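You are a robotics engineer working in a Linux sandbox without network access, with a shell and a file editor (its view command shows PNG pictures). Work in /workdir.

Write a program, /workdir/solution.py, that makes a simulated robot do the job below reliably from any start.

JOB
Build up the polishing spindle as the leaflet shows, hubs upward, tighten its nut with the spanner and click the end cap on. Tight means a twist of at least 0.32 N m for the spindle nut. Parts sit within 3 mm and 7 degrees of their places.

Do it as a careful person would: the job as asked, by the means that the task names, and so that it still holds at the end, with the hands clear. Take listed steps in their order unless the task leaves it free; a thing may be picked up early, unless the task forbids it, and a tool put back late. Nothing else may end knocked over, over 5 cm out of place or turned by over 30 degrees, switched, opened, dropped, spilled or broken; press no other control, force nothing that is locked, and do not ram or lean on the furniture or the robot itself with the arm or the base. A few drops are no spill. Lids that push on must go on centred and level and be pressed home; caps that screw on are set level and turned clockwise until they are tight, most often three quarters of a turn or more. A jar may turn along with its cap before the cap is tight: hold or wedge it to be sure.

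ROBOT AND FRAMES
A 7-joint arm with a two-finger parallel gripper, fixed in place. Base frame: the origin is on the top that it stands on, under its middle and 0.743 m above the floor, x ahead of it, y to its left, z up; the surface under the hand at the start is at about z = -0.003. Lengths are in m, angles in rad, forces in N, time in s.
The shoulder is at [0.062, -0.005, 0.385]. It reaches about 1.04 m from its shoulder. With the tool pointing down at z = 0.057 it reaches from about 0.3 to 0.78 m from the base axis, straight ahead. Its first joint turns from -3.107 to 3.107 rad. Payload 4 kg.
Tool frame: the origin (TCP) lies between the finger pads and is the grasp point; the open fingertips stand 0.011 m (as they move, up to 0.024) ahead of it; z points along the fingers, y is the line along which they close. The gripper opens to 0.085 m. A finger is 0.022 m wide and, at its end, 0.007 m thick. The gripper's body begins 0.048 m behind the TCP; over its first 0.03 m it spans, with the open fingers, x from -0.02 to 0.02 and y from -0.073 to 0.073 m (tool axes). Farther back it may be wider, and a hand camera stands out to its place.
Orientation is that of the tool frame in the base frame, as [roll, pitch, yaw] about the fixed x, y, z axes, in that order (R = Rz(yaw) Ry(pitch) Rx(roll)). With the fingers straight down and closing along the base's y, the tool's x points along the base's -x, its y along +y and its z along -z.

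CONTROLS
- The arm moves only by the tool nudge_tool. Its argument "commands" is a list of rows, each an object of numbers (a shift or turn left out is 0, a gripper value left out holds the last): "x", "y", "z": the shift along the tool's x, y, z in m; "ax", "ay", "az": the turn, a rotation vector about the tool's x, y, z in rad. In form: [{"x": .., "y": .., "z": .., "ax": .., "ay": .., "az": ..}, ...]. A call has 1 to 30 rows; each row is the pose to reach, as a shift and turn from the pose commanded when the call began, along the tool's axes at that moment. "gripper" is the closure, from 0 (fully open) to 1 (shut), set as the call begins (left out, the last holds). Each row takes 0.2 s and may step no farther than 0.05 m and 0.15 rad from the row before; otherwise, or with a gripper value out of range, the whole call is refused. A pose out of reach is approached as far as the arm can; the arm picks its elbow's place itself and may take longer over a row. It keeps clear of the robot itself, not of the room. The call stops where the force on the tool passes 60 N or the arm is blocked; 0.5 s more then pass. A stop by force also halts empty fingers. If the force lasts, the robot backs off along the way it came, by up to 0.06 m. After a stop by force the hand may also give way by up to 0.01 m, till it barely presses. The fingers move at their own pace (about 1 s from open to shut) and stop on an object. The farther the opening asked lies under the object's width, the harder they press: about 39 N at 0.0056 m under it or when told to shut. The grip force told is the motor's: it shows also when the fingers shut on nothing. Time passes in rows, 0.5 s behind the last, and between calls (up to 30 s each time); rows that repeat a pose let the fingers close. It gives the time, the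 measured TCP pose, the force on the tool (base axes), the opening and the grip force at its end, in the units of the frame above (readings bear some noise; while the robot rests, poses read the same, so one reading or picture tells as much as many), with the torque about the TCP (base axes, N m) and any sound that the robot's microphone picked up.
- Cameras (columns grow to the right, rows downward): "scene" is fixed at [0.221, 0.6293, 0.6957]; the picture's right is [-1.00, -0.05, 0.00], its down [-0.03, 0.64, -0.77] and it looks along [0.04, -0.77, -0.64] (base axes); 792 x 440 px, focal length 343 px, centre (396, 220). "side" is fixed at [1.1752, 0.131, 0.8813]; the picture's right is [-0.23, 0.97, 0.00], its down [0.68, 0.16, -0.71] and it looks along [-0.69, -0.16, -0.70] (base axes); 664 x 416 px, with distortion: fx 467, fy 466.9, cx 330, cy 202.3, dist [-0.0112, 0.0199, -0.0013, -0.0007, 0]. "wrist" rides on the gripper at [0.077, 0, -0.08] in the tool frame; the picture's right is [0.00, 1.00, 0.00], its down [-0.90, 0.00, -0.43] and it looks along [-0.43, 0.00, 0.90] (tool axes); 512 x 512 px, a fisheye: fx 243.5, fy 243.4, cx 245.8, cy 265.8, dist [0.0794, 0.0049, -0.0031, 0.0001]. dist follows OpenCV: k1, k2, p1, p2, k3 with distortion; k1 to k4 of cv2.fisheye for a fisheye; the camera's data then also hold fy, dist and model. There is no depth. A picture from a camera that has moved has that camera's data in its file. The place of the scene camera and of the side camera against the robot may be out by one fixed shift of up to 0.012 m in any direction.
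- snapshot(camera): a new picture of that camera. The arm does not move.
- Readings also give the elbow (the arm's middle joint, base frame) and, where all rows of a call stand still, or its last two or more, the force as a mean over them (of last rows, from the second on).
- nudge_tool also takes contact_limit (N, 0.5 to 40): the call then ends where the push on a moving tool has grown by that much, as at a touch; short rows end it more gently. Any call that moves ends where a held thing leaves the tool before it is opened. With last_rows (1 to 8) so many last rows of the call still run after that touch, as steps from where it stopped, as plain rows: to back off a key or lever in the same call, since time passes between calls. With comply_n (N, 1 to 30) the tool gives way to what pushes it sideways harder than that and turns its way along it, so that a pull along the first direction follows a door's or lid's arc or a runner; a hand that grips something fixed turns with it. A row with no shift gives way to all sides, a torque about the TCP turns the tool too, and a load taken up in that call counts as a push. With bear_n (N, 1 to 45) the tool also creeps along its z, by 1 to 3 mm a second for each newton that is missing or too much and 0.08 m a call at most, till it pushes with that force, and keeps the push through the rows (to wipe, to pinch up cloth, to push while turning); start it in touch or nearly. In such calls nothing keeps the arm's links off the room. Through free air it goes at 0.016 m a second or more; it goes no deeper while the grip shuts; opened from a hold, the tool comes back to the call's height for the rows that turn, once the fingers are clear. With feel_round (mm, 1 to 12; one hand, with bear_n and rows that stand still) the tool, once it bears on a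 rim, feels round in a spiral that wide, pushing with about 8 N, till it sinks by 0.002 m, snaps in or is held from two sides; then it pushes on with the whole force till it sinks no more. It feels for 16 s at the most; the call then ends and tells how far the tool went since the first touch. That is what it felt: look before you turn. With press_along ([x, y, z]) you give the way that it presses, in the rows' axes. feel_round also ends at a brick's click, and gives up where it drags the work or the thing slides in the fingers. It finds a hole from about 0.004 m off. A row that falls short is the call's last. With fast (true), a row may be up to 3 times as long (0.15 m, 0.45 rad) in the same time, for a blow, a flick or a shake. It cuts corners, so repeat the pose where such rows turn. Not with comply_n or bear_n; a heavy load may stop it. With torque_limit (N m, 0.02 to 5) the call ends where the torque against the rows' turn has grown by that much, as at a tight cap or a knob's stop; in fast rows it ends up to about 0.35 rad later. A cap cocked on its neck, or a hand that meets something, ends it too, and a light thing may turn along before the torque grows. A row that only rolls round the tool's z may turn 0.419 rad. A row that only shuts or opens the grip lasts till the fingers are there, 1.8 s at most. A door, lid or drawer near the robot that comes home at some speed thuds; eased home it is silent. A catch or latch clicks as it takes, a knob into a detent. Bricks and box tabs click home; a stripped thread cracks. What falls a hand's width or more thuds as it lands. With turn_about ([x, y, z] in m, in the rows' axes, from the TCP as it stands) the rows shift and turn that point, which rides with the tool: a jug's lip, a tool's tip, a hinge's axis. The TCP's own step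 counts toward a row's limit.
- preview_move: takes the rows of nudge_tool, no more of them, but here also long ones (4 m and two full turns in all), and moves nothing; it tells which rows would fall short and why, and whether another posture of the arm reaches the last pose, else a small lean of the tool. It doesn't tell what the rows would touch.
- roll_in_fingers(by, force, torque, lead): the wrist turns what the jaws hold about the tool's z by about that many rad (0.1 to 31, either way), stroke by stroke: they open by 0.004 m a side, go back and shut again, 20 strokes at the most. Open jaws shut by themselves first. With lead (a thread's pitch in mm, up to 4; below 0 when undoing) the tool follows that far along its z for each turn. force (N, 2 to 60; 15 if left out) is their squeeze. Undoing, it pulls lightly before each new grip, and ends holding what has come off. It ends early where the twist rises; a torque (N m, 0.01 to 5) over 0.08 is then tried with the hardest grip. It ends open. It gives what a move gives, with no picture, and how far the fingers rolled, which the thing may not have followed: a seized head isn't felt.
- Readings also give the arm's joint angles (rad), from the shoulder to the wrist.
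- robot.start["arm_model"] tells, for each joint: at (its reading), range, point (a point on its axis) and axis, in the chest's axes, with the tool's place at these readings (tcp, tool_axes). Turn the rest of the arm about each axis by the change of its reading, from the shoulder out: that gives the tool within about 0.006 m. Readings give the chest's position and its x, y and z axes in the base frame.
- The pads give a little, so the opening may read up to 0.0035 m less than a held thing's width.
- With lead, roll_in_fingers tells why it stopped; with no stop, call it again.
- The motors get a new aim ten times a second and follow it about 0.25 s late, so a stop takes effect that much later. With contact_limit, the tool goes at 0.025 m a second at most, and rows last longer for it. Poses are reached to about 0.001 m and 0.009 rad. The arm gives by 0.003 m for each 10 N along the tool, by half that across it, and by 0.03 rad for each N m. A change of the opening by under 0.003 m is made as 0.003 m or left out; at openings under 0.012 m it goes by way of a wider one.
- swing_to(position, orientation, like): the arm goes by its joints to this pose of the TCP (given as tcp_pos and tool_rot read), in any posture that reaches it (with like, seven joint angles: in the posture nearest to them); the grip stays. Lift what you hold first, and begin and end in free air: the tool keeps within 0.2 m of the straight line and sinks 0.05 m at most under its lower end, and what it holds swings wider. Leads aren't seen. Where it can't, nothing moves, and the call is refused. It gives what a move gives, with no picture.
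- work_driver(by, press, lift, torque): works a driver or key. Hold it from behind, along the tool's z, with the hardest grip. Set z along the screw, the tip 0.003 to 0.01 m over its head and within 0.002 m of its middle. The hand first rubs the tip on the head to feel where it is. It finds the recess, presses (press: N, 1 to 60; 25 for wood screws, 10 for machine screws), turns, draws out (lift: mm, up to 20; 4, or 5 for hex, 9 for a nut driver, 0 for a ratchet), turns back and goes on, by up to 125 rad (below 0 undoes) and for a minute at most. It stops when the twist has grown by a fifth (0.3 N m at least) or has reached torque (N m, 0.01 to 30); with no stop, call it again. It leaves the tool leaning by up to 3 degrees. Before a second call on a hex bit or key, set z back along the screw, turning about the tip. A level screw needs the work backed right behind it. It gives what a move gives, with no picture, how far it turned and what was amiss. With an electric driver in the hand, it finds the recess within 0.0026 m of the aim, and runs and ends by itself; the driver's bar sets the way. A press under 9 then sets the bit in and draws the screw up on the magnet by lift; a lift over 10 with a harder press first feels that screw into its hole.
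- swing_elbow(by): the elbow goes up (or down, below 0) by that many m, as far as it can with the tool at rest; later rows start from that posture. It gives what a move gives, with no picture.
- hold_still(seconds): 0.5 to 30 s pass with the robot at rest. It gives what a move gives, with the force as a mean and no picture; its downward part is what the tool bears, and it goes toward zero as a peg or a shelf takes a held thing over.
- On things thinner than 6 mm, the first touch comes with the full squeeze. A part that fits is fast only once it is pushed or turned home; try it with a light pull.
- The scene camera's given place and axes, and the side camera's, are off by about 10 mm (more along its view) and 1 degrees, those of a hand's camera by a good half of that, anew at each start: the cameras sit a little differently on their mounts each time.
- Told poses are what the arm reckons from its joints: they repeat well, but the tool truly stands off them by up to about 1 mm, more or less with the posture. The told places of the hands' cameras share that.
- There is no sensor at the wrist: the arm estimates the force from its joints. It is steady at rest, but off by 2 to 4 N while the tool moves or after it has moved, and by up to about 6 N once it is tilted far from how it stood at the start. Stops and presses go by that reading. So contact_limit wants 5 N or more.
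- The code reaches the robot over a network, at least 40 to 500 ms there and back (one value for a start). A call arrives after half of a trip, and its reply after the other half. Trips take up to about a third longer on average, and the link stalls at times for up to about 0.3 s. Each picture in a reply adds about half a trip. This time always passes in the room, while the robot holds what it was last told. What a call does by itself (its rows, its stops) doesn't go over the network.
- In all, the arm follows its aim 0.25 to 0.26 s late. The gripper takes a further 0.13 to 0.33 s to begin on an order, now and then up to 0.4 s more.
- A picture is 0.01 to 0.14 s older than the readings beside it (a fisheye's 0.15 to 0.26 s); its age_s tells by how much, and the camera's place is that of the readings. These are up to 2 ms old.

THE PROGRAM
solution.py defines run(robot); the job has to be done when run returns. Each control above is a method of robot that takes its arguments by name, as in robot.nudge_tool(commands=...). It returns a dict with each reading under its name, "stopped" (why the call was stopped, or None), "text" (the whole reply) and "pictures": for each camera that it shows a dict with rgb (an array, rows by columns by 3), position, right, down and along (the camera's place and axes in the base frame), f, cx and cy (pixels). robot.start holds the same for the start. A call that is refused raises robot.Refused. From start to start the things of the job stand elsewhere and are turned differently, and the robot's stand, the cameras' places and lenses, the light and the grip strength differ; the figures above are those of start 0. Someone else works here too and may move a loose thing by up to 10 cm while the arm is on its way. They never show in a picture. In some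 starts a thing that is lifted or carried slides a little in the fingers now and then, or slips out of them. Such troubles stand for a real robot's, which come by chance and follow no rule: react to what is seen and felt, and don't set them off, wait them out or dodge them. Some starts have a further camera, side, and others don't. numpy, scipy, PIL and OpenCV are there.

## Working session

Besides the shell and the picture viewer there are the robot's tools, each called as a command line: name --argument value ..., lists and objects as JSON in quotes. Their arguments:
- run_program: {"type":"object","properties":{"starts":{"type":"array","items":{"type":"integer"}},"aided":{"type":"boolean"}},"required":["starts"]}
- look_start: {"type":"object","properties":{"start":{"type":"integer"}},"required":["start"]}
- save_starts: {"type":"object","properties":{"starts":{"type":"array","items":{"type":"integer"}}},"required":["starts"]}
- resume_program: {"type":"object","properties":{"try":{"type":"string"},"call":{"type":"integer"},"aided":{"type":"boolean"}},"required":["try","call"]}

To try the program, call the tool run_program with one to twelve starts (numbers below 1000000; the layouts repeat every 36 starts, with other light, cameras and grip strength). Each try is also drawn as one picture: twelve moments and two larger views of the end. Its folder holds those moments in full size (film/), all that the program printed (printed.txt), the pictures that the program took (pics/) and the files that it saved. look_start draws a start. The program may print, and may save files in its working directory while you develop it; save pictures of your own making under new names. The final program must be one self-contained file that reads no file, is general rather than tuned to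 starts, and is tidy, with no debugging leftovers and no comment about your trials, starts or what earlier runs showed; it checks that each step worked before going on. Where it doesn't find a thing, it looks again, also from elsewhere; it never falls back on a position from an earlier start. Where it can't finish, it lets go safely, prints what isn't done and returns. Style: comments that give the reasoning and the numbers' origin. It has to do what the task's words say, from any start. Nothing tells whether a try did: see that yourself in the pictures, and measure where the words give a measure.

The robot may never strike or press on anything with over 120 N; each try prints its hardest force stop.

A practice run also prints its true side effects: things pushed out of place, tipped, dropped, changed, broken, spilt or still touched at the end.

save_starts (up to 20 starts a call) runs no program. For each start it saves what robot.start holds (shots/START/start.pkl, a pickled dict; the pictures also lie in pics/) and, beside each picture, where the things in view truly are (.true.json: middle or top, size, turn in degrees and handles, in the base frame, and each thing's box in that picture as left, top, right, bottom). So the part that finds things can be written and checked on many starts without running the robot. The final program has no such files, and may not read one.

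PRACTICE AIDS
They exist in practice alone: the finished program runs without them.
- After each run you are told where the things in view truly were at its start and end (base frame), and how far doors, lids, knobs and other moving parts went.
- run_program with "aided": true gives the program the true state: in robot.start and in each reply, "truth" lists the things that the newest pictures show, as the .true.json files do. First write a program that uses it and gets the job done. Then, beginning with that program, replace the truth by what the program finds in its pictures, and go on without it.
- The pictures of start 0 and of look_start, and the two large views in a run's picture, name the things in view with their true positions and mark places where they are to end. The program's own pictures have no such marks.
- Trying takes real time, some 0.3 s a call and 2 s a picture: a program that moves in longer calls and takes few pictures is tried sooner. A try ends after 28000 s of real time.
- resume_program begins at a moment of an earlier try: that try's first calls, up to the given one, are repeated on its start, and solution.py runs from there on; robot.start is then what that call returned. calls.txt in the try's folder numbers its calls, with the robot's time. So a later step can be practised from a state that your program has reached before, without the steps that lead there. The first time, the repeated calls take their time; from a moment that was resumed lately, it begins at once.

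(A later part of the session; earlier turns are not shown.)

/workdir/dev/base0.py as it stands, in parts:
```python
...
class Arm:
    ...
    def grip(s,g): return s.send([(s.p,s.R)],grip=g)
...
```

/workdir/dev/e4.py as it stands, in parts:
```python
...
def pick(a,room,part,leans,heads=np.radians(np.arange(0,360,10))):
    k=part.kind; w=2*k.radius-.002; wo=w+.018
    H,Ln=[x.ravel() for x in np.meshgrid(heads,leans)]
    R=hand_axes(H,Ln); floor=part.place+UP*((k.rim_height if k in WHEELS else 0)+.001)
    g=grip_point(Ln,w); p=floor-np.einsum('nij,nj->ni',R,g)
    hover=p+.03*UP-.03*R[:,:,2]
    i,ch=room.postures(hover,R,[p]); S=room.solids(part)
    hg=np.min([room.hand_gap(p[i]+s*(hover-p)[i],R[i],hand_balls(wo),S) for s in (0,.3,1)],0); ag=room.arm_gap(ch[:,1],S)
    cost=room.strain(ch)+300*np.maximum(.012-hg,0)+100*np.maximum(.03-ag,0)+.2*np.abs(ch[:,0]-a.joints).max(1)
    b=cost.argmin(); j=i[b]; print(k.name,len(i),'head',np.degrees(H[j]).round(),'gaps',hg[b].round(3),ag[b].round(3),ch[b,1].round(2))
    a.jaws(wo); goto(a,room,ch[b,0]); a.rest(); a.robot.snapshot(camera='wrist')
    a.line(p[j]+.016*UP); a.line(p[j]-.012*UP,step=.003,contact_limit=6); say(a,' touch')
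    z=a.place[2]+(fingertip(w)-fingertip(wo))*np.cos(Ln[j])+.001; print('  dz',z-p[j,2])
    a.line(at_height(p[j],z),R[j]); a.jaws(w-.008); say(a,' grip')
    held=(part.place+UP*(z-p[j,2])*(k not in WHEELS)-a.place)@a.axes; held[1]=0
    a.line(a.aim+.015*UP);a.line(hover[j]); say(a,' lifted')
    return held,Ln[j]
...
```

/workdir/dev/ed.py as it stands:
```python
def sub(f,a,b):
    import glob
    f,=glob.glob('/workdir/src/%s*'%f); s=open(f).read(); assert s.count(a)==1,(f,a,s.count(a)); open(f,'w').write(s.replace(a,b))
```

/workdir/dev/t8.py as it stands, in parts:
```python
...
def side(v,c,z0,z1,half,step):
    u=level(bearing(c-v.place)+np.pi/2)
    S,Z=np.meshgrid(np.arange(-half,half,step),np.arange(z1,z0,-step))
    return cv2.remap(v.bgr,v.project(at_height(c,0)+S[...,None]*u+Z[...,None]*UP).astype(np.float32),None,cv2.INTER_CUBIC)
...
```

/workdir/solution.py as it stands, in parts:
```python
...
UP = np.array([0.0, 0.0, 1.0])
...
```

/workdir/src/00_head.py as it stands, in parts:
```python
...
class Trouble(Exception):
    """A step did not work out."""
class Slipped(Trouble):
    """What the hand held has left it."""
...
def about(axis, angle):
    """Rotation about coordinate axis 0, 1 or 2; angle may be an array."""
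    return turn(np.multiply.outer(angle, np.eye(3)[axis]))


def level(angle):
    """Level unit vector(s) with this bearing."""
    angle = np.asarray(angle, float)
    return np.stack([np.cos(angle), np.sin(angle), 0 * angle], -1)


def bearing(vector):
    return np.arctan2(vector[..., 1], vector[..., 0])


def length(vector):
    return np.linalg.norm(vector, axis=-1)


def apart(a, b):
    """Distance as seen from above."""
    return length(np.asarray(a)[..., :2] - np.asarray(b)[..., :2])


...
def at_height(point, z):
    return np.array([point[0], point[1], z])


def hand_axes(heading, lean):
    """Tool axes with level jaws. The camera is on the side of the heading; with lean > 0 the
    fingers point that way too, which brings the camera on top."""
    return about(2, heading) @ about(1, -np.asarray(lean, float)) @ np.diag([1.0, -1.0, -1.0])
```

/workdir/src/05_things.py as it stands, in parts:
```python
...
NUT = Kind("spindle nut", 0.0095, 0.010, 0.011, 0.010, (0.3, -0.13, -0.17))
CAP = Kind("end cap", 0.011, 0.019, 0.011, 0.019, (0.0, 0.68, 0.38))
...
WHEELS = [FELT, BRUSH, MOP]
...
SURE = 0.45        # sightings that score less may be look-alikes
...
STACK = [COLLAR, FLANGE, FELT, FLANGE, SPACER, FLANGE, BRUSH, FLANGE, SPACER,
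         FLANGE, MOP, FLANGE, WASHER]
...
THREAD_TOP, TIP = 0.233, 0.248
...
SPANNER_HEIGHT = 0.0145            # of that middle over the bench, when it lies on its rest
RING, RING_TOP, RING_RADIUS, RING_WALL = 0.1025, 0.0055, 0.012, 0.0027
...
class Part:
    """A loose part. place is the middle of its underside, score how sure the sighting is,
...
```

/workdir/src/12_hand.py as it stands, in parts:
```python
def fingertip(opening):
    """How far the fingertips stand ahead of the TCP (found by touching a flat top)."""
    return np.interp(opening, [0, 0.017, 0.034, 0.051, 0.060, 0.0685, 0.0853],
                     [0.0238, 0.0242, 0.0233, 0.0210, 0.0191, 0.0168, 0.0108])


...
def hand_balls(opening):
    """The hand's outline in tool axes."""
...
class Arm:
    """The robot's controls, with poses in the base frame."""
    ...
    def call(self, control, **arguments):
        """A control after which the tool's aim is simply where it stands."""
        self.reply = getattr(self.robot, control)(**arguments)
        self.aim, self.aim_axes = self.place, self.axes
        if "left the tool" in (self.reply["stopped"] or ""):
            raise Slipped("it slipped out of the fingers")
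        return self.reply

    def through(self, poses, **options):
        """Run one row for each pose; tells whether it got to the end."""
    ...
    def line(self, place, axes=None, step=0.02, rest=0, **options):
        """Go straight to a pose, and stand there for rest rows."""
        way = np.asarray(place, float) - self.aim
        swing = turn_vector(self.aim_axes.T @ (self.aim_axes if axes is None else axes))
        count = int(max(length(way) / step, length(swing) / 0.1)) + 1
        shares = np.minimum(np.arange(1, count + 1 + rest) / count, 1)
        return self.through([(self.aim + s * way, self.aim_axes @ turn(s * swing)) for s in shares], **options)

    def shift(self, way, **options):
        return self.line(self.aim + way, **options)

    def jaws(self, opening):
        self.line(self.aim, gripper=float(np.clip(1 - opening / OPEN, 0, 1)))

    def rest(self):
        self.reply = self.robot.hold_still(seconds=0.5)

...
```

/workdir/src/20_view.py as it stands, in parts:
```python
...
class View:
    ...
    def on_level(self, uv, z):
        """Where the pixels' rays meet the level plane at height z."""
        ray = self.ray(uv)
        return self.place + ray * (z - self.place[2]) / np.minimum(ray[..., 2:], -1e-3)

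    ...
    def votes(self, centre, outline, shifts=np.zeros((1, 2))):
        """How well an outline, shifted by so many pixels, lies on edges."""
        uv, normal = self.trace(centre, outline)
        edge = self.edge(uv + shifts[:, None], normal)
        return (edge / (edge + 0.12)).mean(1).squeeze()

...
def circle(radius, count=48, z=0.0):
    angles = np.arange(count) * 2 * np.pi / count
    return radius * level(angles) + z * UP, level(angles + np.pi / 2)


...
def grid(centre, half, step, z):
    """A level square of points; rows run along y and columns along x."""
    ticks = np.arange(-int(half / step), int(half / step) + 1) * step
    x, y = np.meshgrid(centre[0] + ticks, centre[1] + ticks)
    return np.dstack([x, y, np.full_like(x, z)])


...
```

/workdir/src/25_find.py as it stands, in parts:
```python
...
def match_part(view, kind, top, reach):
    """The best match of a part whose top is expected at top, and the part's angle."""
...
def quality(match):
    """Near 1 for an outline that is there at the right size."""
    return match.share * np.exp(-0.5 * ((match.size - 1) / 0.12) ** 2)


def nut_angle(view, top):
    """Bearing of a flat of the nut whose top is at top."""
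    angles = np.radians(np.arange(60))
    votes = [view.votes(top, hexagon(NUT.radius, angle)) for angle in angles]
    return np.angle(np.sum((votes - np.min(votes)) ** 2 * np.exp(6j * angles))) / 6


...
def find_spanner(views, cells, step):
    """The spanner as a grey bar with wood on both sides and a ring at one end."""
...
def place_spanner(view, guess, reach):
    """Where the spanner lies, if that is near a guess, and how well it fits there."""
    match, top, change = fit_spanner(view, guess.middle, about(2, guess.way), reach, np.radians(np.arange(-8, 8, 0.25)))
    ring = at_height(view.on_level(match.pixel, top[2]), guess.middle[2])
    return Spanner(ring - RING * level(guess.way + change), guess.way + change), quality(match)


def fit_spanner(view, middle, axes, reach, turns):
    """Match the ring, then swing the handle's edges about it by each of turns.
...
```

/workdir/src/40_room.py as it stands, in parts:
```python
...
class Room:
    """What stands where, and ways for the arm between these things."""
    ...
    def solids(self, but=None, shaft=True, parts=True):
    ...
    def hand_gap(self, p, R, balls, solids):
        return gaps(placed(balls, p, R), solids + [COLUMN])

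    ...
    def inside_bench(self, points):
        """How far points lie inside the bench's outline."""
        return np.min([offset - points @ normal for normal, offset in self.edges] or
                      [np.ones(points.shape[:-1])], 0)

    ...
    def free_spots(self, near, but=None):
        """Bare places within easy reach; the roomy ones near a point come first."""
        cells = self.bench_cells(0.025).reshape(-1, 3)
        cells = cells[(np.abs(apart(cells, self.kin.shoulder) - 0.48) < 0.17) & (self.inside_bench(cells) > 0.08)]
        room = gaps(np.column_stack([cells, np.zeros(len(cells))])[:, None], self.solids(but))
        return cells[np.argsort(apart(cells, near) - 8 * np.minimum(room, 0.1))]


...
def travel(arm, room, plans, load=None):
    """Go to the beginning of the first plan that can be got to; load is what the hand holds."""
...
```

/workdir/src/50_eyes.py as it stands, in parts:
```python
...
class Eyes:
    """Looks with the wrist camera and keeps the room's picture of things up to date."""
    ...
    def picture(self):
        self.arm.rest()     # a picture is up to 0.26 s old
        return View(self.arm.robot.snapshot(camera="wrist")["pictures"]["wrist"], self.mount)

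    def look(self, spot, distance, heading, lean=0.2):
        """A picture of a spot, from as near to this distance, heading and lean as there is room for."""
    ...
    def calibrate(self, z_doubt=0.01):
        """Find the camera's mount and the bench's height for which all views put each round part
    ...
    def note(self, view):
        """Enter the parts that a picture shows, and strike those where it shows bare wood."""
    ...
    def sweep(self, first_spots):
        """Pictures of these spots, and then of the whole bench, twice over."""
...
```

```bash
cd /workdir/dev; python - <<'E'
from ed import sub
sub('05','''Spanner = namedtuple("Spanner", "middle way")      # as it lies; way is the bearing of its ring
''','''# As it lies: way is the bearing of its ring, and side is -1 if it is turned over.
Spanner = namedtuple("Spanner", "middle way side", defaults=[1])
''')
sub('05','''     # x, and half the width
''','''     # x, and half the width
SLOT, SLOT_ANGLE = np.array([-0.1012, -0.0036, 0]), np.radians(16)      # a nut's place in the open end
SLOT_HALF, JAW_HALF = 0.0097, 0.0042                                    # half the slot's width and depth
''')
sub('25','''    return Spanner(ring - RING * level(guess.way + change), guess.way + change), quality(match)
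''','''    way = guess.way + change
    middle = ring - RING * level(way)

    def slot_votes(side):
        R = about(2, way + np.pi + side * SLOT_ANGLE)
        edges = np.array([(x, y, JAW_HALF) for x in np.linspace(0, 0.012, 8) for y in (-SLOT_HALF, SLOT_HALF)])
        return view.votes(middle + about(2, way) @ (SLOT * [1, side, 1]), (edges @ R.T, np.tile(R[:, 0], (16, 1))))

    # The open end may be hidden under the robot's stand; it lies right side up there.
    return Spanner(middle, way, -1 if slot_votes(-1) > slot_votes(1) + 0.15 else 1), quality(match)
''')
sub('50','''    def top_of_stack(''','''    def find_spanner(self):
        """Look closely where the spanner is thought to be, and then everywhere."""
        room = self.room
        for view in self.sweep([] if room.spanner is None else [room.spanner.middle] * 2):
            room.spanner = find_spanner([view], grid(view.on_level(view.centre - [0, 50], room.z), 0.3, 0.0025, room.z), 0.0025)
            if room.spanner is not None and room.inside_bench(room.spanner.middle) > 0:
                return
        raise Trouble("the spanner is not to be seen")

    def top_of_stack(''')
E
cat > ../src/60_parts.py <<'E'
# ---------------------------------------------------------------- handling the parts

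HEADINGS = np.radians(np.arange(0, 360, 10))
# A part is led down the whole shaft, which clears the camera from a lean of 0.87 on.
# Beyond 1.05 the back of the hand would meet the bench.
THREADING_LEANS = (0.92, 1.0)
ANY_LEANS = (-0.25, 0.0, 0.3, 0.6, 0.85, 1.0)
ROOMY = 0.004       # the least room for the hand that covers the errors of sight and arm

# offset is the middle of the part's underside, in tool axes.
Held = namedtuple("Held", "kind offset lean")


def pad_point(lean, width):
    """Where, in tool axes, the underside of a gripped part has its middle: level with the pads'
    lowest corner, and centred in the width that they have 5 mm above it."""
    t, h = np.maximum(np.abs(lean), 1e-6), 0.005
    front = np.minimum(h / np.tan(t), 0.022 * np.cos(t) - (h - 0.022 * np.sin(t)) * np.tan(t))
    ahead = (front - h * np.tan(t)) / 2
    return np.stack([np.where(lean < 0, -1, 1) * (ahead * np.cos(t) - 0.011), 0 * t,
                     fingertip(width) + ahead * np.sin(t)], -1)


class Fitter:
    """Takes parts from the bench to the spindle."""

    def __init__(self, arm, room, eyes):
        self.arm, self.room, self.eyes = arm, room, eyes
        self.held = None

    def back_off(self, distance=0.06):
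        self.arm.shift(-distance * self.arm.aim_axes[:, 2])

    def point_at(self, spot, shaft=True):
        """Bring the shut fingertips straight down to 25 mm over a spot."""
        arm, room = self.arm, self.room
        R = hand_axes(HEADINGS, 0 * HEADINGS)
        p = np.tile(spot + fingertip(0) * UP, (len(R), 1))
        arm.jaws(0)
        plan = travel(arm, room, room.plans(arm.joints, [(p + 0.025 * UP, R), (p, R)], hand_balls(0), room.solids(shaft=shaft)))
        arm.line(p[0] + 0.025 * UP, R[plan.index])

    def feel_bench(self):
        """Sight gives the bench's height to 3 mm, a light touch to 0.5 mm."""
        arm, room = self.arm, self.room
        self.point_at(room.random.choice(room.free_spots(room.spindle)[:5]))
        missed = arm.shift(-0.035 * UP, step=0.002, contact_limit=6)
        z = arm.place[2] - fingertip(0)
        self.back_off()
        if missed or abs(z - room.z) > 0.006:
            self.eyes.note(self.eyes.picture())
            raise Trouble("the fingers did not meet the bench where it was seen")
        room.z = z

    # -------- picking up

    def grips(self, part, leans):
        """Plans for gripping a part, and the places, axes, leans and ways out that they index."""
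        kind = part.kind
        headings = part.angle + np.pi / 2 + np.arange(6) * np.pi / 3 if kind is NUT else HEADINGS
        headings, leans = (a.ravel() for a in np.meshgrid(headings, leans))
        R = hand_axes(headings, leans)
        floor = part.place + (kind.rim_height if kind in WHEELS else 0) * UP
        p = floor - np.einsum("nij,nj->ni", R, pad_point(leans, 2 * kind.radius))
        out = 0.03 * (UP - R[:, :, 2])
        plans = self.room.plans(self.arm.joints, [(p + share * out, R) for share in (1, 0.3, 0.02)],
                                hand_balls(2 * kind.radius + 0.011), self.room.solids(part))
        return plans, list(zip(p, R, leans, out))

    def pick(self, part, leans):
        arm, room, eyes, kind = self.arm, self.room, self.eyes, part.kind
        width = 2 * kind.radius
        plans, choices = self.grips(part, leans)
        arm.jaws(width + 0.011)
        p, R, lean, out = choices[travel(arm, room, plans).index]

        # It may have been moved meanwhile, or have been mistaken from afar.
        view = eyes.picture()
        eyes.note(view)
        there = [other for other in room.parts if other.kind is kind and apart(other.place, part.place) < kind.radius]
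        match, _ = match_part(view, kind, part.place + kind.height * UP, 0.006)
        if not there or quality(match) < 0.4:
            room.parts = [other for other in room.parts if other is not part]
            raise Trouble(f"the {kind.name} is not where it was seen")
        place = there[0].place = at_height(view.on_level(match.pixel, room.z + kind.height), room.z)
        p = p + place - at_height(p + R @ pad_point(lean, width), room.z)
        if room.hand_gap(p[None] + 0.001 * UP, R[None], hand_balls(arm.opening), room.solids(there[0]))[0] < 0:
            raise Trouble(f"something lies in the way to the {kind.name}")

        # The fingertips find the floor by touch and close 1 mm above it; they advance as they close.
        arm.line(p + 0.3 * out, R)
        if arm.line(p + 0.012 * UP, step=0.005, contact_limit=8):
            arm.line(p - 0.008 * UP, step=0.0025, contact_limit=6)
        rise = arm.place[2] - p[2] + (fingertip(width) - fingertip(arm.opening)) * np.cos(lean)
        if abs(rise) < 0.004:
            arm.line(p + (rise + 0.001) * UP, R)
            arm.jaws(width - 0.01)
        if not -0.0045 < arm.opening - width < 0.002:
            arm.jaws(width + 0.011)
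            arm.line(p + out, R)
            room.parts.remove(there[0])
            eyes.note(eyes.picture())
            raise Trouble(f"the fingers did not get hold of the {kind.name}")
        room.parts.remove(there[0])
        self.held = Held(kind, (place - arm.place) @ R * [1, 0, 1], lean)
        arm.through([(arm.aim + 0.012 * UP, R), (p + out / 2, R), (p + out, R)])

    def candidates(self, kind):
        """The parts of a kind that lie on the bench, looking for them if need be."""
        room = self.room

        def known(least):
            return [part for part in room.parts if part.kind is kind and part.score > least]

        if not known(SURE):
            for _ in self.eyes.sweep([part.place for part in room.parts if part.score <= SURE]):
                if known(SURE):
                    break
        if not known(0):
            raise Trouble(f"no {kind.name} is to be seen")
        return known(SURE) or known(0)

    def take(self, kind, leans):
        """Get a part of this kind into the hand, at one of these leans."""
        # The far ones go first, before the stack has grown into the arm's way.
        parts = sorted(self.candidates(kind), key=lambda part: -apart(part.place, self.arm.kin.shoulder))
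        for part in parts:
            if any(plan.gap > ROOMY for plan in self.grips(part, leans)[0][:5]):
                return self.pick(part, leans)
        # None has room for that grip: carry one to a bare place with any grip.
        part = max(parts, key=lambda part: max([plan.gap for plan in self.grips(part, ANY_LEANS)[0]], default=0))
        self.pick(part, ANY_LEANS)
        return self.pick(self.set_down(), leans)

    # -------- carrying

    def carry(self, above, down_to, shaft):
        """Bring the part's underside to a point, from where there is room to lower it to a height
        and to back off. Then look whether it has slid, and make up for that."""
        arm, room, (kind, offset, lean) = self.arm, self.room, self.held
        R = hand_axes(HEADINGS, lean + 0 * HEADINGS)
        top, low = above - R @ offset, at_height(above, down_to) - R @ offset
        poses = [(p, R) for p in (top, (top + low) / 2, low, low - 0.06 * R[:, :, 2])]
        rim = offset + circle(max(kind.rim - 0.01, 0), 12, 0.01)[0] @ R[0]
        plans = room.plans(arm.joints, poses, hand_balls(2 * kind.radius + 0.012), room.solids(shaft=shaft))
        index = travel(arm, room, plans, np.column_stack([rim, np.full(12, 0.01)])).index
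        arm.line(top[index], R[index])

        view = self.eyes.picture()
        expected = arm.place + arm.axes @ offset + kind.height * UP
        match, _ = match_part(view, kind, expected, 0.008)
        if quality(match) > 0.45 and lean > 0.5:      # with less lean the pads hide too much of it
            slide = (view.on_level(match.pixel, expected[2]) - expected) @ R[index] * [1, 0, 1]
            self.held = self.held._replace(offset=offset + slide)

    @property
    def underside(self):
        return self.arm.place + self.arm.axes @ self.held.offset

    def lead(self, point, R, **options):
        """Move the part's underside straight to a point."""
        return self.arm.line(point - R @ self.held.offset, R, **options)

    def let_go(self):
        self.arm.jaws(2 * self.held.kind.radius + 0.012)
        self.held = None
        self.back_off()

    def set_down(self):
        """Put the part on a bare place of the bench."""
        room = self.room
        spot = room.free_spots(self.arm.place)[0]
        self.carry(spot + 0.04 * UP, room.z, True)
        self.lead(spot - 0.005 * UP, self.arm.aim_axes, step=0.003, contact_limit=7)
        room.parts.append(Part(self.held.kind, spot, bearing(self.arm.axes[:, 1]), SURE + 0.01, 0.003))
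        self.let_go()
        return room.parts[-1]

    def lower_onto_spindle(self, seat):
        """Lead the part down over the tip until it stops; seat is the height where it should."""
        arm, room = self.arm, self.room
        tip = room.spindle + TIP * UP
        self.carry(tip + 0.02 * UP, seat, False)
        R = arm.aim_axes
        # If it stands on the tip or on the shaft's shoulder, try again a little to each side.
        for miss in np.vstack([np.zeros(3), circle(0.0015, 6)[0], circle(0.003, 10)[0]]):
            self.lead(tip + miss + 0.005 * UP, R, rest=1)
            self.lead(at_height(tip + miss, seat - 0.006), R, step=0.01, contact_limit=10)
            for _ in range(3):
                if seat + 0.003 < self.underside[2] < tip[2] - 0.005:     # it rubs: give way sideways
                    self.lead(at_height(self.underside, seat - 0.006), R, step=0.01, contact_limit=14, comply_n=4)
            if self.underside[2] < max(seat + 0.004, room.z + THREAD_TOP - 0.006):
                break
            self.lead(at_height(self.underside, tip[2] + 0.005), R, step=0.006)
        else:
            raise Trouble(f"the {self.held.kind.name} does not go over the spindle's tip")
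        # The shaft has pushed the part toward where its axis truly is.
        room.spindle = room.spindle + 0.3 * at_height(self.underside - room.spindle, 0)

    # -------- the leaflet's steps

    def height_on_spindle(self, kind):
        """How far above its seat the top part is seen, if it is of this kind."""
        eyes, room = self.eyes, self.room
        height = eyes.top_of_stack(eyes.picture(), kind)
        for change in (0.5, -1.5):
            if height is None or height > 0.004:
                view = eyes.look(at_height(room.spindle, room.stack_top), 0.2, bearing(self.arm.axes[:, 0]) + change, 0.9)
                height = eyes.top_of_stack(view, kind)
        return height

    def stack(self, kind):
        """Put the next part on the spindle."""
        room = self.room
        self.take(kind, THREADING_LEANS)
        try:
            self.lower_onto_spindle(room.stack_top)
            felt_home = abs(self.underside[2] - room.stack_top) < 0.003
        except Slipped:
            if apart(self.underside, room.spindle) > 0.005:
                raise
            felt_home = False       # it may have run down the shaft by itself
        self.let_go()
        if not felt_home and self.height_on_spindle(kind) is None:
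            raise Slipped(f"the {kind.name} is not on the spindle")
        room.stack.append(kind)

    def run_nut_down(self):
        """Set the nut on the thread and roll it down with the fingers, leaving the rest to the spanner."""
        arm, room = self.arm, self.room
        self.take(NUT, [0.0])
        self.lower_onto_spindle(room.z + THREAD_TOP + 0.001)
        self.held = None
        for _ in range(6):      # it takes six turns, and a call does about two
            if arm.call("roll_in_fingers", by=31, lead=PITCH, torque=0.06)["stopped"]:
                break
        arm.jaws(0.04)
        self.back_off()
        height = self.height_on_spindle(NUT)
        if height is None or height > 0.004:
            raise Trouble("the nut has not run down")

    def click_cap(self):
        """Set the cap on the tip and press until it snaps."""
        arm, room = self.arm, self.room
        self.take(CAP, [0.0])
        self.lower_onto_spindle(room.z + CAP_FOOT)

        def snaps(limit):
            arm.shift(-0.012 * UP, step=0.001, contact_limit=limit)
            return arm.snapped

        # The grip passes on 25 N safely; a tighter cap gets the shut fingertips on its dome.
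        done = arm.snapped or snaps(20)
        self.let_go()
        room.stack.append(CAP)
        if not done:
            self.point_at(room.spindle + (CAP_FOOT + CAP.height) * UP, shaft=False)
            arm.shift(-0.035 * UP, step=0.002, contact_limit=8)
            touch = arm.aim
            for depth in (0.009, 0.013, 0.017):      # the arm gives by 3 mm for each 10 N
                if not arm.snapped:
                    arm.line(touch - depth * UP, step=0.001, rest=2)
            self.back_off()
        if not arm.snapped:
            raise Trouble("the cap was pressed with over 50 N but no click was heard")


E
cat > ../src/70_spanner.py <<'E'
# ---------------------------------------------------------------- the spanner

TIGHT = 1.0     # N m as read; the force's error of up to 4 N on a 0.1 m lever leaves well over 0.32


class Tightener:
    """Works with the spanner. It is held across the middle of its handle, ring toward the camera.

    In tool axes: pivot is the point between the pads about which it can tip, axes are its own,
    and ring is how far its ring lies from the pivot."""

    def __init__(self, arm, room, eyes):
        self.arm, self.room, self.eyes = arm, room, eyes
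        self.home = None
        self.held = self.tight = False
        self.pivot = self.axes = self.ring = self.side = self.ring_size = self.flat = None

    @property
    def nut_top(self):
        return self.room.spindle + NUT_TOP * UP

    @property
    def middle(self):
        return self.pivot + (self.ring - RING) * self.axes[:, 0]

    def balls(self):
        x = np.linspace(-0.1, 0.1, 11)
        return np.column_stack([self.middle + np.outer(x, self.axes[:, 0]), np.where(x < -0.07, 0.024, 0.017)])

    def look_at_nut(self):
        """The bearing of the nut's flats, from two sides."""
        angles = []
        for change in (0.0, 1.5):
            view = self.eyes.look(self.nut_top, 0.17, bearing(self.arm.axes[:, 0]) + change)
            match, _ = match_part(view, NUT, self.nut_top, 0.003)
            angles.append(nut_angle(view, view.on_level(match.pixel, self.nut_top[2])))
        self.flat = np.angle(np.exp(6j * np.array(angles)).sum()) / 6

    def look_at_ring(self):
        """Where the ring's top is in tool axes, and the size that it shows."""
        arm, view = self.arm, self.eyes.picture()
        pivot, fits = arm.place + arm.axes @ self.pivot, []
        for tip in (0, 0.04, -0.04, 0.1, -0.1, 0.17, -0.17):
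            axes = arm.axes @ about(1, tip) @ self.axes
            fits.append(fit_spanner(view, pivot + (self.ring - RING) * axes[:, 0], axes, 0.008, np.zeros(1))[:2])
        match, top = max(fits, key=lambda fit: quality(fit[0]))
        if quality(match) < 0.35:
            raise Trouble("the spanner has shifted in the fingers")
        ray = view.ray(match.pixel) * length(top - view.place) / match.size
        return (view.place - arm.place) @ arm.axes, ray @ arm.axes

    def follow_ring(self):
        """Keep up with how the spanner has tipped or slid between the pads."""
        camera, ray = self.look_at_ring()
        seen = camera + ray * self.ring_size - self.pivot
        self.ring = np.sqrt(seen[0] ** 2 + seen[2] ** 2 - RING_TOP ** 2)
        expected = self.axes @ [self.ring, 0, RING_TOP]
        self.axes = about(1, np.arctan2(seen[0], seen[2]) - np.arctan2(expected[0], expected[2])) @ self.axes

    def ways_down(self, p, R):
        """Plans and poses from free air down to the pose at its rest. The open end may lie under
        the stand's plate, so that the way has a level stretch."""
        shifts = np.vstack([np.zeros(3)] + [circle(radius, 12)[0] for radius in (0.04, 0.08, 0.12)])
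        poses = [(p + share * shifts + height * UP, np.tile(R, (len(shifts), 1, 1))) for share, height in
                 ((1, 0.17), (1, 0.125), (1, 0.09), (1, 0.055), (1, 0.018), (0.5, 0.018), (0, 0.018))]
        balls = np.vstack([hand_balls(0.02), self.balls()])
        return self.room.plans(self.arm.joints, poses, balls, self.room.solids(), 10 * length(shifts)), poses

    def take(self):
        arm, room, eyes = self.arm, self.room, self.eyes
        eyes.find_spanner()
        self.home = self.home or room.spanner
        # Off its rest it lies on the bench, and only the fingers' very tips get at it.
        height = SPANNER_HEIGHT if apart(room.spanner.middle, self.home.middle) < 0.03 else RING_TOP
        leans = np.array([0, 0.15, -0.15, 0.3, -0.3, 0.45, -0.45, 0.6, 0.8])
        R = hand_axes(room.spanner.way + 0 * leans, leans)
        depth = np.minimum((height - 0.0015 - 0.011 * np.abs(np.sin(leans))) / np.cos(leans), 0.0095)
        pivots = np.outer(fingertip(0.018) - depth, UP)

        def grip_places(spanner):
            return at_height(spanner.middle + BALANCE * level(spanner.way), room.z + height) - np.einsum("nij,nj->ni", R, pivots)

        p = grip_places(room.spanner)
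        arm.jaws(0.036)
        index = travel(arm, room, room.plans(arm.joints, [(p + h * UP, R) for h in (0.05, 0.025, 0)], hand_balls(0.036),
                                             room.solids(room.spanner), 3 * np.abs(leans))).index
        lying, fit = place_spanner(eyes.picture(), room.spanner._replace(middle=at_height(room.spanner.middle, room.z + height)), 0.012)
        if fit < 0.45:
            raise Trouble("the spanner is not where it was seen")
        R = hand_axes(lying.way + 0 * leans, leans)
        p, R = grip_places(lying)[index], R[index]
        arm.line(p + 0.025 * UP, R)
        if arm.line(p, step=0.004, contact_limit=8) or arm.place[2] < p[2] + 0.002:
            arm.jaws(0)
        if not 0.014 < arm.opening < 0.022:
            arm.jaws(0.036)
            arm.line(p + 0.05 * UP, R)
            raise Trouble("the fingers did not get hold of the spanner")
        self.held, self.side, room.spanner = True, room.spanner.side, None
        self.pivot, self.axes, self.ring = pivots[index], R.T @ about(2, lying.way), RING - BALANCE
        # It still lies level, which tells how large its ring looks in this light.
        camera, ray = self.look_at_ring()
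        self.ring_size = (RING_TOP + (self.pivot - camera) @ self.axes[:, 2]) / (ray @ self.axes[:, 2])
        plans, poses = self.ways_down(p, R)
        for places, _ in (poses[-1], poses[-3], poses[0]):
            arm.line(places[plans[0].index if plans else 0], R, step=0.012)

    def put_back(self):
        arm, room, home = self.arm, self.room, self.home
        R = about(2, home.way) @ self.axes.T
        plans, poses = self.ways_down(home.middle - R @ self.middle, R)
        index = travel(arm, room, plans, self.balls()).index
        arm.line(poses[-3][0][index], R, step=0.012)
        arm.line(poses[-1][0][index], step=0.005, contact_limit=12)
        arm.line(home.middle - R @ self.middle, R, step=0.003, contact_limit=8)
        arm.jaws(0.036)
        self.held, room.spanner = False, home
        arm.shift(0.05 * UP)

    def at_nut(self, direction, offset, roll=0.0):
        """The tool's pose with the slot opening in a direction and its right jaw's lower inner edge
        at an offset, in the slot's axes, from the middle of the upper edge of the nut's right flat."""
        slot = self.axes @ about(2, np.pi + self.side * SLOT_ANGLE)
        edge = self.middle + self.axes @ (SLOT * [1, self.side, 1]) + slot @ [0, -SLOT_HALF, -JAW_HALF]
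        R = about(2, direction) @ about(0, roll) @ slot.T
        return self.nut_top + about(2, direction) @ (offset - np.array([0, NUT.radius, 0])) - R @ edge, R

    def twist(self):
        """What the tool feels, as a torque about the spindle."""
        return np.cross(self.arm.place - self.nut_top, self.arm.force)[2]

    def stroke(self):
        """Put the open end on the nut, pull clockwise until it is tight, and come off again."""
        arm, room = self.arm, self.room
        on, off = np.array([-0.002, 0, -0.008]), np.array([-0.024, 0, -0.008])
        directions = self.flat + np.pi / 6 + np.arange(6) * np.pi / 3
        poses = [self.at_nut(directions, on + 0.05 * UP), self.at_nut(directions, on, 0.35)]
        poses += [self.at_nut(directions - angle, on) for angle in (0, 0.6, 1.2)]
        plans = room.plans(arm.joints, poses, hand_balls(arm.opening), room.solids())
        direction = directions[travel(arm, room, plans, self.balls()).index]
        self.follow_ring()
        arm.line(*self.at_nut(direction, on + 0.04 * UP, 0.35))

        # The slot has 0.4 mm of play, less than the arm's error. So it comes down rolled over, lays
        # the low jaw against its flat, and unrolls: the other jaw then falls beside the nut.
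        arm.line(*self.at_nut(direction, [-0.002, -0.002, 0.003], 0.35), step=0.005, rest=1)
        way = [([-0.002, -0.002, z], 0.35) for z in np.linspace(0.002, -0.0035, 4)]
        way += [([-0.002, y, -0.0035], 0.35) for y in np.linspace(-0.001, 0.002, 5)]
        way += [([-0.002, 0.002, -0.0035], roll) for roll in np.linspace(0.35, 0, 14)]
        way += [([-0.002, 0, -0.004], 0)] * 3
        # A wiggle lets it sink; a straight push would only tip it in the fingers.
        way += [([-0.002 + 0.0015 * np.sin(n), 0.0005 * np.sin(1.7 * n), z], 0)
                for n, z in enumerate(np.linspace(-0.004, on[2], 13))]
        arm.through([self.at_nut(direction, *step) for step in way + [(on, 0)] * 3])

        idle, angle = self.twist(), 0.0
        while angle < 1.2 and not self.tight:
            angle += 0.035
            arm.line(*self.at_nut(direction - angle, on), rest=2)
            self.tight = self.twist() - idle > TIGHT
        self.flat -= angle
        angle -= 0.06       # takes the load off the jaws
        for offset in (on, off, off + 0.05 * UP):
            arm.line(*self.at_nut(direction - angle, offset), step=0.004)

    def tighten(self):
        if not self.tight:
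            self.look_at_nut()
        self.take()
        if not self.tight:
            self.stroke()
        self.put_back()
        if not self.tight:
            raise Trouble("the spanner met no resistance")


E
cat > ../src/80_job.py <<'E'
# ---------------------------------------------------------------- the job

class Job:
    def __init__(self, robot):
        self.arm = Arm(robot)
        self.room = Room(self.arm.kin)
        self.eyes = Eyes(self.arm, self.room)
        self.fitter = Fitter(self.arm, self.room, self.eyes)
        self.tightener = Tightener(self.arm, self.room, self.eyes)

    def steps(self):
        """What is to be done, how, and how many tries it gets."""
        fitter = self.fitter
        return [("look the bench over", self.eyes.survey, 2),
                ("measure the bench", self.measure, 4),
                *((f"put on the {kind.name} (step {n})", lambda kind=kind: fitter.stack(kind), 8)
                  for n, kind in enumerate(STACK, 2)),
                ("run the nut down", fitter.run_nut_down, 6),
                ("tighten the nut and put the spanner back", self.tightener.tighten, 6),
                ("click the cap on", fitter.click_cap, 6)]

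    def measure(self):
        self.fitter.feel_bench()
        self.eyes.calibrate(z_doubt=1e-5)
        self.eyes.find_spanner()

    def recover(self, trouble):
        """Empty the hand; if something fell, see where it went."""
        if isinstance(trouble, Slipped):
            self.fitter.held, self.tightener.held = None, False
            next(self.eyes.sweep([self.arm.place]), None)
        elif self.fitter.held:
            self.fitter.set_down()
        elif self.tightener.held:
            self.tightener.put_back()

    def persist(self, name, step, tries):
        """Tells whether the step worked in the end."""
        trouble = None
        for left in range(tries, -1, -1):
            try:
                if trouble:
                    self.recover(trouble)
                if left:
                    step()
                    return True
            except (Trouble, self.arm.robot.Refused) as error:
                print(f"Trying to {name}: {error}.")
                trouble = error
        return False

    def stand_clear(self):
        try:
            self.eyes.look(self.room.bench_middle, 0.55, bearing(self.arm.axes[:, 0]))
        except Trouble as trouble:
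            print(f"The hand stays where it is: {trouble}.")


def run(robot):
    job = Job(robot)
    steps = job.steps()
    while steps and job.persist(*steps[0]):
        steps.pop(0)
    job.stand_clear()
    print("Not done: " + "; ".join(name for name, _, _ in steps) + "." if steps else "The spindle is built up.")
E
python - <<'E'
from ed import sub
sub('05','''THREAD_TOP, TIP = 0.233, 0.248
''','''THREAD_TOP, NUT_TOP, CAP_FOOT, TIP = 0.233, 0.234, 0.2395, 0.248
PITCH = 1.75       # mm, the coarse pitch of M12, whose nut is 19 mm across the flats
''')
sub('05','''SLOT, SLOT_ANGLE''','''BALANCE = -0.008                   # x of its centre of weight
SLOT, SLOT_ANGLE''')
sub('12','''        self.reply = robot.start
''','''        self.reply = robot.start
        self.snapped = False       # whether a catch has been heard to take
''')
sub('12','''        if "left the tool"''','''        self.snapped |= "heard: snap" in self.reply["text"]
        if "left the tool"''')
sub('60','''            raise Trouble("the nut has not run down")
''','''            raise Trouble("the nut has not run down")
        room.stack.append(NUT)
''')
E
grep -h "heard" -r ../runs/*/printed.txt | sed 's/.*heard/heard/' | cut -c1-100 | sort | uniq -c; head -5 ../runs/027_start1/calls.txt | cut -c1-200
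```

```text
      1 heard: snap
1 2.2 s swing_to
2 3.3 s hold_still
3 3.4 s snapshot
4 8.7 s swing_to
5 9.8 s hold_still
```

```bash
cd /workdir/dev; python - <<'E'
from ed import sub
sub('60','''        self.take(CAP, [0.0])
''','''        self.take(CAP, [0.0])
        arm.snapped = False
''')
E
cat > hook.py <<'E'


# ======== development hook
import pickle,sys,time,traceback
np.set_printoptions(suppress=True,precision=4,linewidth=250)
_T=[]; _L=[]; _J=[]
def _f(x,n=1,k=1): return '['+' '.join('%.*f'%(n,v*k) for v in np.ravel(x))+']'
class Proxy:
    def __init__(s,r): s.r=r; s.start=r.start; s.Refused=r.Refused; s.n=0; s.truth=None
    def __getattr__(s,name):
        def f(**k):
            st=[fr.name for fr in traceback.extract_stack()[:-1] if fr.name not in('w','call','through','line','<lambda>','persist','run','_run','<module>','main')][-4:]
            r=getattr(s.r,name)(**k); s.n+=1; s.truth=r.get('truth') if name=='snapshot' else s.truth
            _L.append((s.n,name,st,{a:b for a,b in r.items() if a!='pictures'}))
            if name=='snapshot': _T.append(f"{s.n} PIC {'/'.join(st)}")
            elif name!='hold_still':
                ex=[l[:90] for l in r['text'].split('\n') if l.startswith('heard') or 'out of reach' in l or l.startswith('fingers rolled')]
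                _T.append(f"{s.n} {r['t']:.0f} {'/'.join(st)} {_f(r['tcp_pos'],1,1e3)} F{_f(r['wrist_force'],0)} o{r['opening']*1e3:.1f} {(r['stopped'] or '')[:45]} {' '.join(ex)}")
            return r
        return f
def _wrap(cls,name,show):
    g=getattr(cls,name)
    def w(self,*a,**k):
        t=time.time(); r=g(self,*a,**k)
        try: _T.append(f'# {name} '+str(show(self,r,*a)))
        except Exception as e: _T.append(f'# {name} ?? {e!r}')
        return r
    setattr(cls,name,w)
def _tr(o,name,near):
    T=[t for t in (o.arm.robot.truth or []) if t['name']==name]
    return min(T,key=lambda t:length(np.array(t['centre'])-near)) if T else None
def _carry(f,r,*a):
    t=_tr(f,f.held.kind.name,f.underside)
    return f"{f.held.kind.name} off{_f(f.held.offset,1,1e3)}"+(f" err{_f(f.underside-at_height(t['centre'],t['foot_top_z'][0]),1,1e3)} tilt {t['tilt']}" if t else '')
def _sp(s,r,*a):
    t=_tr(s,'spanner',s.arm.place); m=s.arm.place+s.arm.axes@s.middle; ax=s.arm.axes@s.axes
    return f"ring {s.ring:.4f} size {s.ring_size:.3f} mid{_f(m,1,1e3)} pitch {np.degrees(np.arcsin(ax[2,0])):.1f} yaw {np.degrees(bearing(-ax[:,0])):.1f} "+(str([t[k] for k in('centre','foot_top_z','tilt','yaw')]) if t else '')
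def _cal(e,r,*a):
    pickle.dump((e.mount,e.room),open('room.pkl','wb')) if 0 else pickle.dump(_state(),open('room.pkl','wb'))
    return f"{_f(e.mount,1,1e3)} sp{_f(e.room.spindle,1,1e3)} parts {len(e.room.parts)} {e.room.spanner}"
def _state():
    j=_J[0]; r=j.room
    return dict(n=j.arm.robot.n,mount=j.eyes.mount.copy(),joints=j.arm.joints,parts=[(p.kind.name,p.place,p.angle,p.score,p.grain) for p in r.parts],stack=[k.name for k in r.stack],spanner=r.spanner and tuple(r.spanner),**{k:getattr(r,k) for k in('z','spindle','plate_angle','board','walls','edges')})
_S=[]
_wrap(Eyes,'calibrate',_cal)
_wrap(Eyes,'top_of_stack',lambda e,r,v,k:(k.name,r))
_wrap(Eyes,'find_spanner',lambda e,r:e.room.spanner)
_wrap(Fitter,'carry',_carry)
_wrap(Fitter,'pick',lambda f,r,p,l:f"{p.kind.name} at{_f(p.place,0,1e3)} off{_f(f.held.offset,1,1e3)} lean {f.held.lean}")
_wrap(Fitter,'lower_onto_spindle',lambda f,r,seat:f"{f.held.kind.name} {_f(f.underside-at_height(f.room.spindle,seat),1,1e3)} sp{_f(f.room.spindle,1,1e3)}")
_wrap(Tightener,'look_at_nut',lambda s,r:(round(np.degrees(s.flat),1),(_tr(s,'spindle nut',s.nut_top) or {}).get('yaw')))
_wrap(Tightener,'follow_ring',_sp)
_wrap(Tightener,'twist',lambda s,r:(round(r,2),s.arm.reply['ft_torque'][2]))
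_wrap(Job,'persist',lambda j,r,name,*a:(_S.append(_state()),name,r,j.arm.robot.n)[1:])
_wrap(Job,'__init__',lambda j,r,*a:_J.append(j))
_print=print
def print(*a): _T.append('## '+' '.join(map(str,a))); _print(_J[0].arm.robot.n,*a)
_run=run
def run(robot):
    try: _run(Proxy(robot))
    finally:
        open('trace.txt','w').write('\n'.join(_T)+'\n'); pickle.dump(dict(log=_L,states=_S,start={k:v for k,v in robot.start.items() if k!='pictures'}),open('log.pkl','wb'))
E
cat > ../mk.sh <<'E'
#!/bin/sh
cd /workdir; cat src/*.py "$@" > solution.py; python -m py_compile solution.py
E
chmod +x ../mk.sh; ../mk.sh dev/hook.py
```

```text
(no output)
```

run_program --starts '[1,4]' --aided true

```text
start 1: the program ran to its end; ended at 1074 s after 474 calls; force stops 0; side effects: none; picture: runs/028_start1/film.png
truly, at the start (base frame, m): shaft collar middle [0.722, -0.416, 0.004], turned 160.0 degrees; flange middle [0.744, -0.215, 0.003], turned 122.0 degrees; felt wheel middle [0.783, -0.574, 0.012], turned -75.0 degrees; flange middle [0.423, -0.115, 0.003], turned -158.0 degrees; spacer middle [0.522, -0.453, 0.007], turned -39.0 degrees; flange middle [0.815, -0.333, 0.003], turned -29.0 degrees; brush wheel middle [0.591, -0.381, 0.012], turned -69.0 degrees; flange middle [0.637, -0.092, 0.003], turned -50.0 degrees; spacer middle [0.413, -0.003, 0.007], turned -50.0 degrees; flange middle [0.687, -0.154, 0.003], turned 114.0 degrees; mop wheel middle [0.326, -0.036, 0.012], turned -131.0 degrees; flange middle [0.359, -0.238, 0.003], turned -152.0 degrees; thrust washer middle [0.528, 0.075, 0.002], turned -70.0 degrees; spindle nut middle [0.488, -0.092, 0.003], turned -65.0 degrees; end cap middle [0.495, -0.03, 0.008], turned -27.0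 degrees
truly, at the end (base frame, m): shaft collar middle [0.527, -0.209, 0.034], turned -149.0 degrees; flange middle [0.527, -0.209, 0.082], turned 142.0 degrees; felt wheel middle [0.527, -0.209, 0.063], turned 2.0 degrees; flange middle [0.527, -0.209, 0.209], turned -139.0 degrees; spacer middle [0.528, -0.209, 0.095], turned -49.0 degrees; flange middle [0.528, -0.209, 0.045], turned 20.0 degrees; brush wheel middle [0.527, -0.209, 0.127], turned -79.0 degrees; flange middle [0.528, -0.209, 0.146], turned -81.0 degrees; spacer middle [0.528, -0.209, 0.159], turned -30.0 degrees; flange middle [0.528, -0.209, 0.109], turned 94.0 degrees; mop wheel middle [0.527, -0.209, 0.191], turned -112.0 degrees; flange middle [0.527, -0.209, 0.172], turned -110.0 degrees; thrust washer middle [0.527, -0.208, 0.218], turned -90.0 degrees; spindle nut middle [0.527, -0.209, 0.227], turned -98.0 degrees; end cap middle [0.495, -0.03, 0.008], turned -27.0 degrees; leaflet middle [0.387, -0.613, 0.131], turned 119.0 degrees
364 Trying to tighten the nut and put the spanner back: the fingers did not get hold of the spanner.
386 Trying to tighten the nut and put the spanner back: the fingers did not get hold of the spanner.
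407 Trying to tighten the nut and put the spanner back: the fingers did not get hold of the spanner.
428 Trying to tighten the nut and put the spanner back: the fingers did not get hold of the spanner.
449 Trying to tighten the nut and put the spanner back: the fingers did not get hold of the spanner.
469 Trying to tighten the nut and put the spanner back: the fingers did not get hold of the spanner.
474 Not done: tighten the nut and put the spanner back; click the cap on.

start 4: the program ran to its end; ended at 1486 s after 653 calls; force stops 0; side effects: none; picture: runs/028_start4/film.png
truly, at the start (base frame, m): shaft collar middle [0.855, 0.201, -0.001], turned 88.0 degrees; flange middle [0.524, 0.279, -0.003], turned -131.0 degrees; felt wheel middle [0.646, 0.246, 0.007], turned 173.0 degrees; flange middle [0.447, 0.05, -0.003], turned 99.0 degrees; spacer middle [0.775, 0.221, 0.002], turned -96.0 degrees; flange middle [0.56, 0.126, -0.003], turned -128.0 degrees; brush wheel middle [0.688, 0.075, 0.007], turned 158.0 degrees; flange middle [0.299, 0.289, -0.003], turned 156.0 degrees; spacer middle [0.546, 0.348, 0.002], turned 50.0 degrees; flange middle [0.392, 0.268, -0.003], turned -77.0 degrees; mop wheel middle [0.297, 0.171, 0.007], turned -10.0 degrees; flange middle [0.398, 0.187, -0.003], turned -103.0 degrees; thrust washer middle [0.231, 0.334, -0.003], turned 103.0 degrees; spindle nut middle [0.404, 0.335, -0.003], turned -114.0 degrees; end cap middle [0.317, -0.025, 0.002], turned -169.0 degrees
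truly, at the end (base frame, m): shaft collar middle [0.48, 0.169, 0.029], turned -19.0 degrees; flange middle [0.48, 0.169, 0.039], turned -163.0 degrees; felt wheel middle [0.48, 0.169, 0.058], turned 143.0 degrees; flange middle [0.48, 0.169, 0.103], turned 121.0 degrees; spacer middle [0.48, 0.169, 0.089], turned -136.0 degrees; flange middle [0.48, 0.169, 0.204], turned -128.0 degrees; brush wheel middle [0.48, 0.169, 0.121], turned -151.0 degrees; flange middle [0.48, 0.169, 0.167], turned 146.0 degrees; spacer middle [0.48, 0.169, 0.153], turned 21.0 degrees; flange middle [0.48, 0.169, 0.076], turned -86.0 degrees; mop wheel middle [0.48, 0.169, 0.185], turned -20.0 degrees; flange middle [0.48, 0.169, 0.14], turned -122.0 degrees; thrust washer middle [0.48, 0.169, 0.212], turned 65.0 degrees; spindle nut middle [0.479, 0.169, 0.221], turned -87.0 degrees; end cap middle [0.317, -0.025, 0.002], turned -169.0 degrees
475 Trying to tighten the nut and put the spanner back: there is no clear way for the arm.
516 Trying to tighten the nut and put the spanner back: the spanner is not where it was seen.
535 Trying to tighten the nut and put the spanner back: the spanner is not where it was seen.
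568 Trying to tighten the nut and put the spanner back: the spanner is not where it was seen.
627 Trying to tighten the nut and put the spanner back: the spanner is not where it was seen.
645 Trying to tighten the nut and put the spanner back: the spanner is not where it was seen.
650 Not done: tighten the nut and put the spanner back; click the cap on.
```

```bash
cd /workdir/runs; grep '^#' 028_start1/trace.txt | grep -v persist | sed -n '1,10p;44,56p' | cut -c1-170; awk '$1>=352 && $1<=365' 028_start1/trace.txt | cut -c1-170; echo; sed -n '/run the nut down/,/^517/p' 028_start4/trace.txt | grep -v swing | grep -v 'stroke \[' | cut -c1-190 | awk '/# twist/{printf "%s %s ",$3,$4; next}1' | sed 's/np.float64//g'
```

```text
# __init__ None
# calibrate [-4.5 -0.7 -4.5 1.5 -7.5 1.7] sp[526.0 -208.4 -0.5] parts 15 Spanner(middle=array([0.2456, 0.0952, 0.014 ]), way=np.float64(1.0122909661567112), side=1)
# calibrate [-5.3 -0.8 -1.8 2.5 -6.7 1.8] sp[526.7 -208.7 -2.6] parts 15 Spanner(middle=array([0.2457, 0.0946, 0.0119]), way=np.float64(1.0122909661567112), side=1)
# calibrate [-5.4 -1.1 -2.7 1.6 -6.5 1.7] sp[526.7 -208.6 -1.9] parts 15 Spanner(middle=array([0.2457, 0.0948, 0.0126]), way=np.float64(1.0122909661567112), side=1)
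# find_spanner Spanner(middle=array([0.2448, 0.0963, 0.0126]), way=np.float64(1.0079276430267252), side=1)
# pick shaft collar at[722 -416 -2] off[-12.5 0.0 21.8] lean 0.92
# carry shaft collar off[-12.9 0.0 21.3] err[-0.3 -0.3 0.4] tilt 0
# lower_onto_spindle shaft collar [0.4 -0.1 0.6] sp[526.8 -208.6 -1.9]
# pick flange at[814 -333 -2] off[-12.7 0.0 19.8] lean 0.92
# carry flange off[-12.4 0.0 20.2] err[-0.3 0.0 0.3] tilt 0
# carry thrust washer off[-12.0 -0.0 22.3] err[-0.6 -0.1 -0.2] tilt 0
# lower_onto_spindle thrust washer [0.1 0.1 -0.6] sp[527.1 -209.1 -1.9]
# pick spindle nut at[488 -92 -2] off[0.0 0.0 25.5] lean 0.0
# carry spindle nut off[0.0 0.0 25.5] err[0.2 -0.2 -0.7] tilt 1
# lower_onto_spindle spindle nut [-0.1 0.1 0.0] sp[527.0 -209.0 -1.9]
# top_of_stack ('spindle nut', np.float64(-0.0011252922512331454))
# look_at_nut (np.float64(22.4), -98.0)
# find_spanner Spanner(middle=array([0.2458, 0.0943, 0.0126]), way=np.float64(1.0210176124166828), side=1)
## Trying to tighten the nut and put the spanner back: the fingers did not get hold of the spanner.
# look_at_nut (np.float64(22.0), -98.0)
# find_spanner Spanner(middle=array([0.2459, 0.0947, 0.0126]), way=np.float64(1.0253809355466685), side=1)
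## Trying to tighten the nut and put the spanner back: the fingers did not get hold of the spanner.
# look_at_nut (np.float64(22.3), -98.0)
352 PIC tighten/look_at_nut/look/picture
353 818 sweep/look/travel/swing [280.7 47.6 203.2] F[0 -2 -1] o85.3  
355 PIC find_spanner/sweep/look/picture
356 822 _run_code/tighten/take/jaws [281.0 47.6 203.2] F[1 -2 -1] o36.0  
357 830 tighten/take/travel/swing [245.4 92.3 76.4] F[-1 -3 1] o36.0  
359 PIC _run_code/tighten/take/picture
360 832 _run_module_as_main/_run_code/tighten/take [245.5 92.6 50.9] F[-1 -3 -0] o36.0  
361 834 _run_module_as_main/_run_code/tighten/take [245.4 93.0 26.1] F[-2 -1 0] o36.0  
362 836 _run_code/tighten/take/jaws [245.5 92.9 26.1] F[-1 -2 1] o24.1  
363 837 _run_code/tighten/take/jaws [245.4 93.0 26.1] F[-3 -2 -0] o35.6  
364 838 _run_module_as_main/_run_code/tighten/take [245.2 92.7 76.1] F[-1 -3 -0] o35.6  
365 840 tighten/look_at_nut/look/jaws [245.2 93.1 76.2] F[0 -3 -0] o85.3  

# persist ('run the nut down', True, 423)
424 987 tighten/look_at_nut/look/jaws [479.2 170.3 301.6] F[2 -2 -2] o85.1  
427 PIC tighten/look_at_nut/look/picture
430 PIC tighten/look_at_nut/look/picture
# look_at_nut ((-26.7), -87.0)
433 PIC find_spanner/sweep/look/picture
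436 PIC find_spanner/sweep/look/picture
440 PIC find_spanner/sweep/look/picture
443 PIC find_spanner/sweep/look/picture
446 PIC find_spanner/sweep/look/picture
449 PIC find_spanner/sweep/look/picture
453 PIC find_spanner/sweep/look/picture
457 PIC find_spanner/sweep/look/picture
461 PIC find_spanner/sweep/look/picture
465 PIC find_spanner/sweep/look/picture
469 PIC find_spanner/sweep/look/picture
474 PIC find_spanner/sweep/look/picture
# find_spanner Spanner(middle=array([ 0.0561, -0.2931,  0.0072]), way=(5.7203166234114144), side=1)
475 1099 _run_code/tighten/take/jaws [217.0 60.1 143.4] F[0 2 -0] o36.0  
## Trying to tighten the nut and put the spanner back: there is no clear way for the arm.
476 1100 tighten/look_at_nut/look/jaws [217.0 60.1 143.4] F[0 1 -0] o85.1  
481 PIC tighten/look_at_nut/look/picture
484 PIC tighten/look_at_nut/look/picture
# look_at_nut ((-26.6), -87.0)
487 PIC find_spanner/sweep/look/picture
491 PIC find_spanner/sweep/look/picture
495 PIC find_spanner/sweep/look/picture
499 PIC find_spanner/sweep/look/picture
503 PIC find_spanner/sweep/look/picture
507 PIC find_spanner/sweep/look/picture
511 PIC find_spanner/sweep/look/picture
# find_spanner Spanner(middle=array([0.0883, 0.2768, 0.0072]), way=(1.6013395887047974), side=1)
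512 1196 _run_code/tighten/take/jaws [220.3 71.7 287.5] F[1 2 -1] o36.0  
516 PIC _run_code/tighten/take/picture
## Trying to tighten the nut and put the spanner back: the spanner is not where it was seen.
517 1207 tighten/look_at_nut/look/jaws [88.6 275.7 70.5] F[3 -1 0] o84.7  
```

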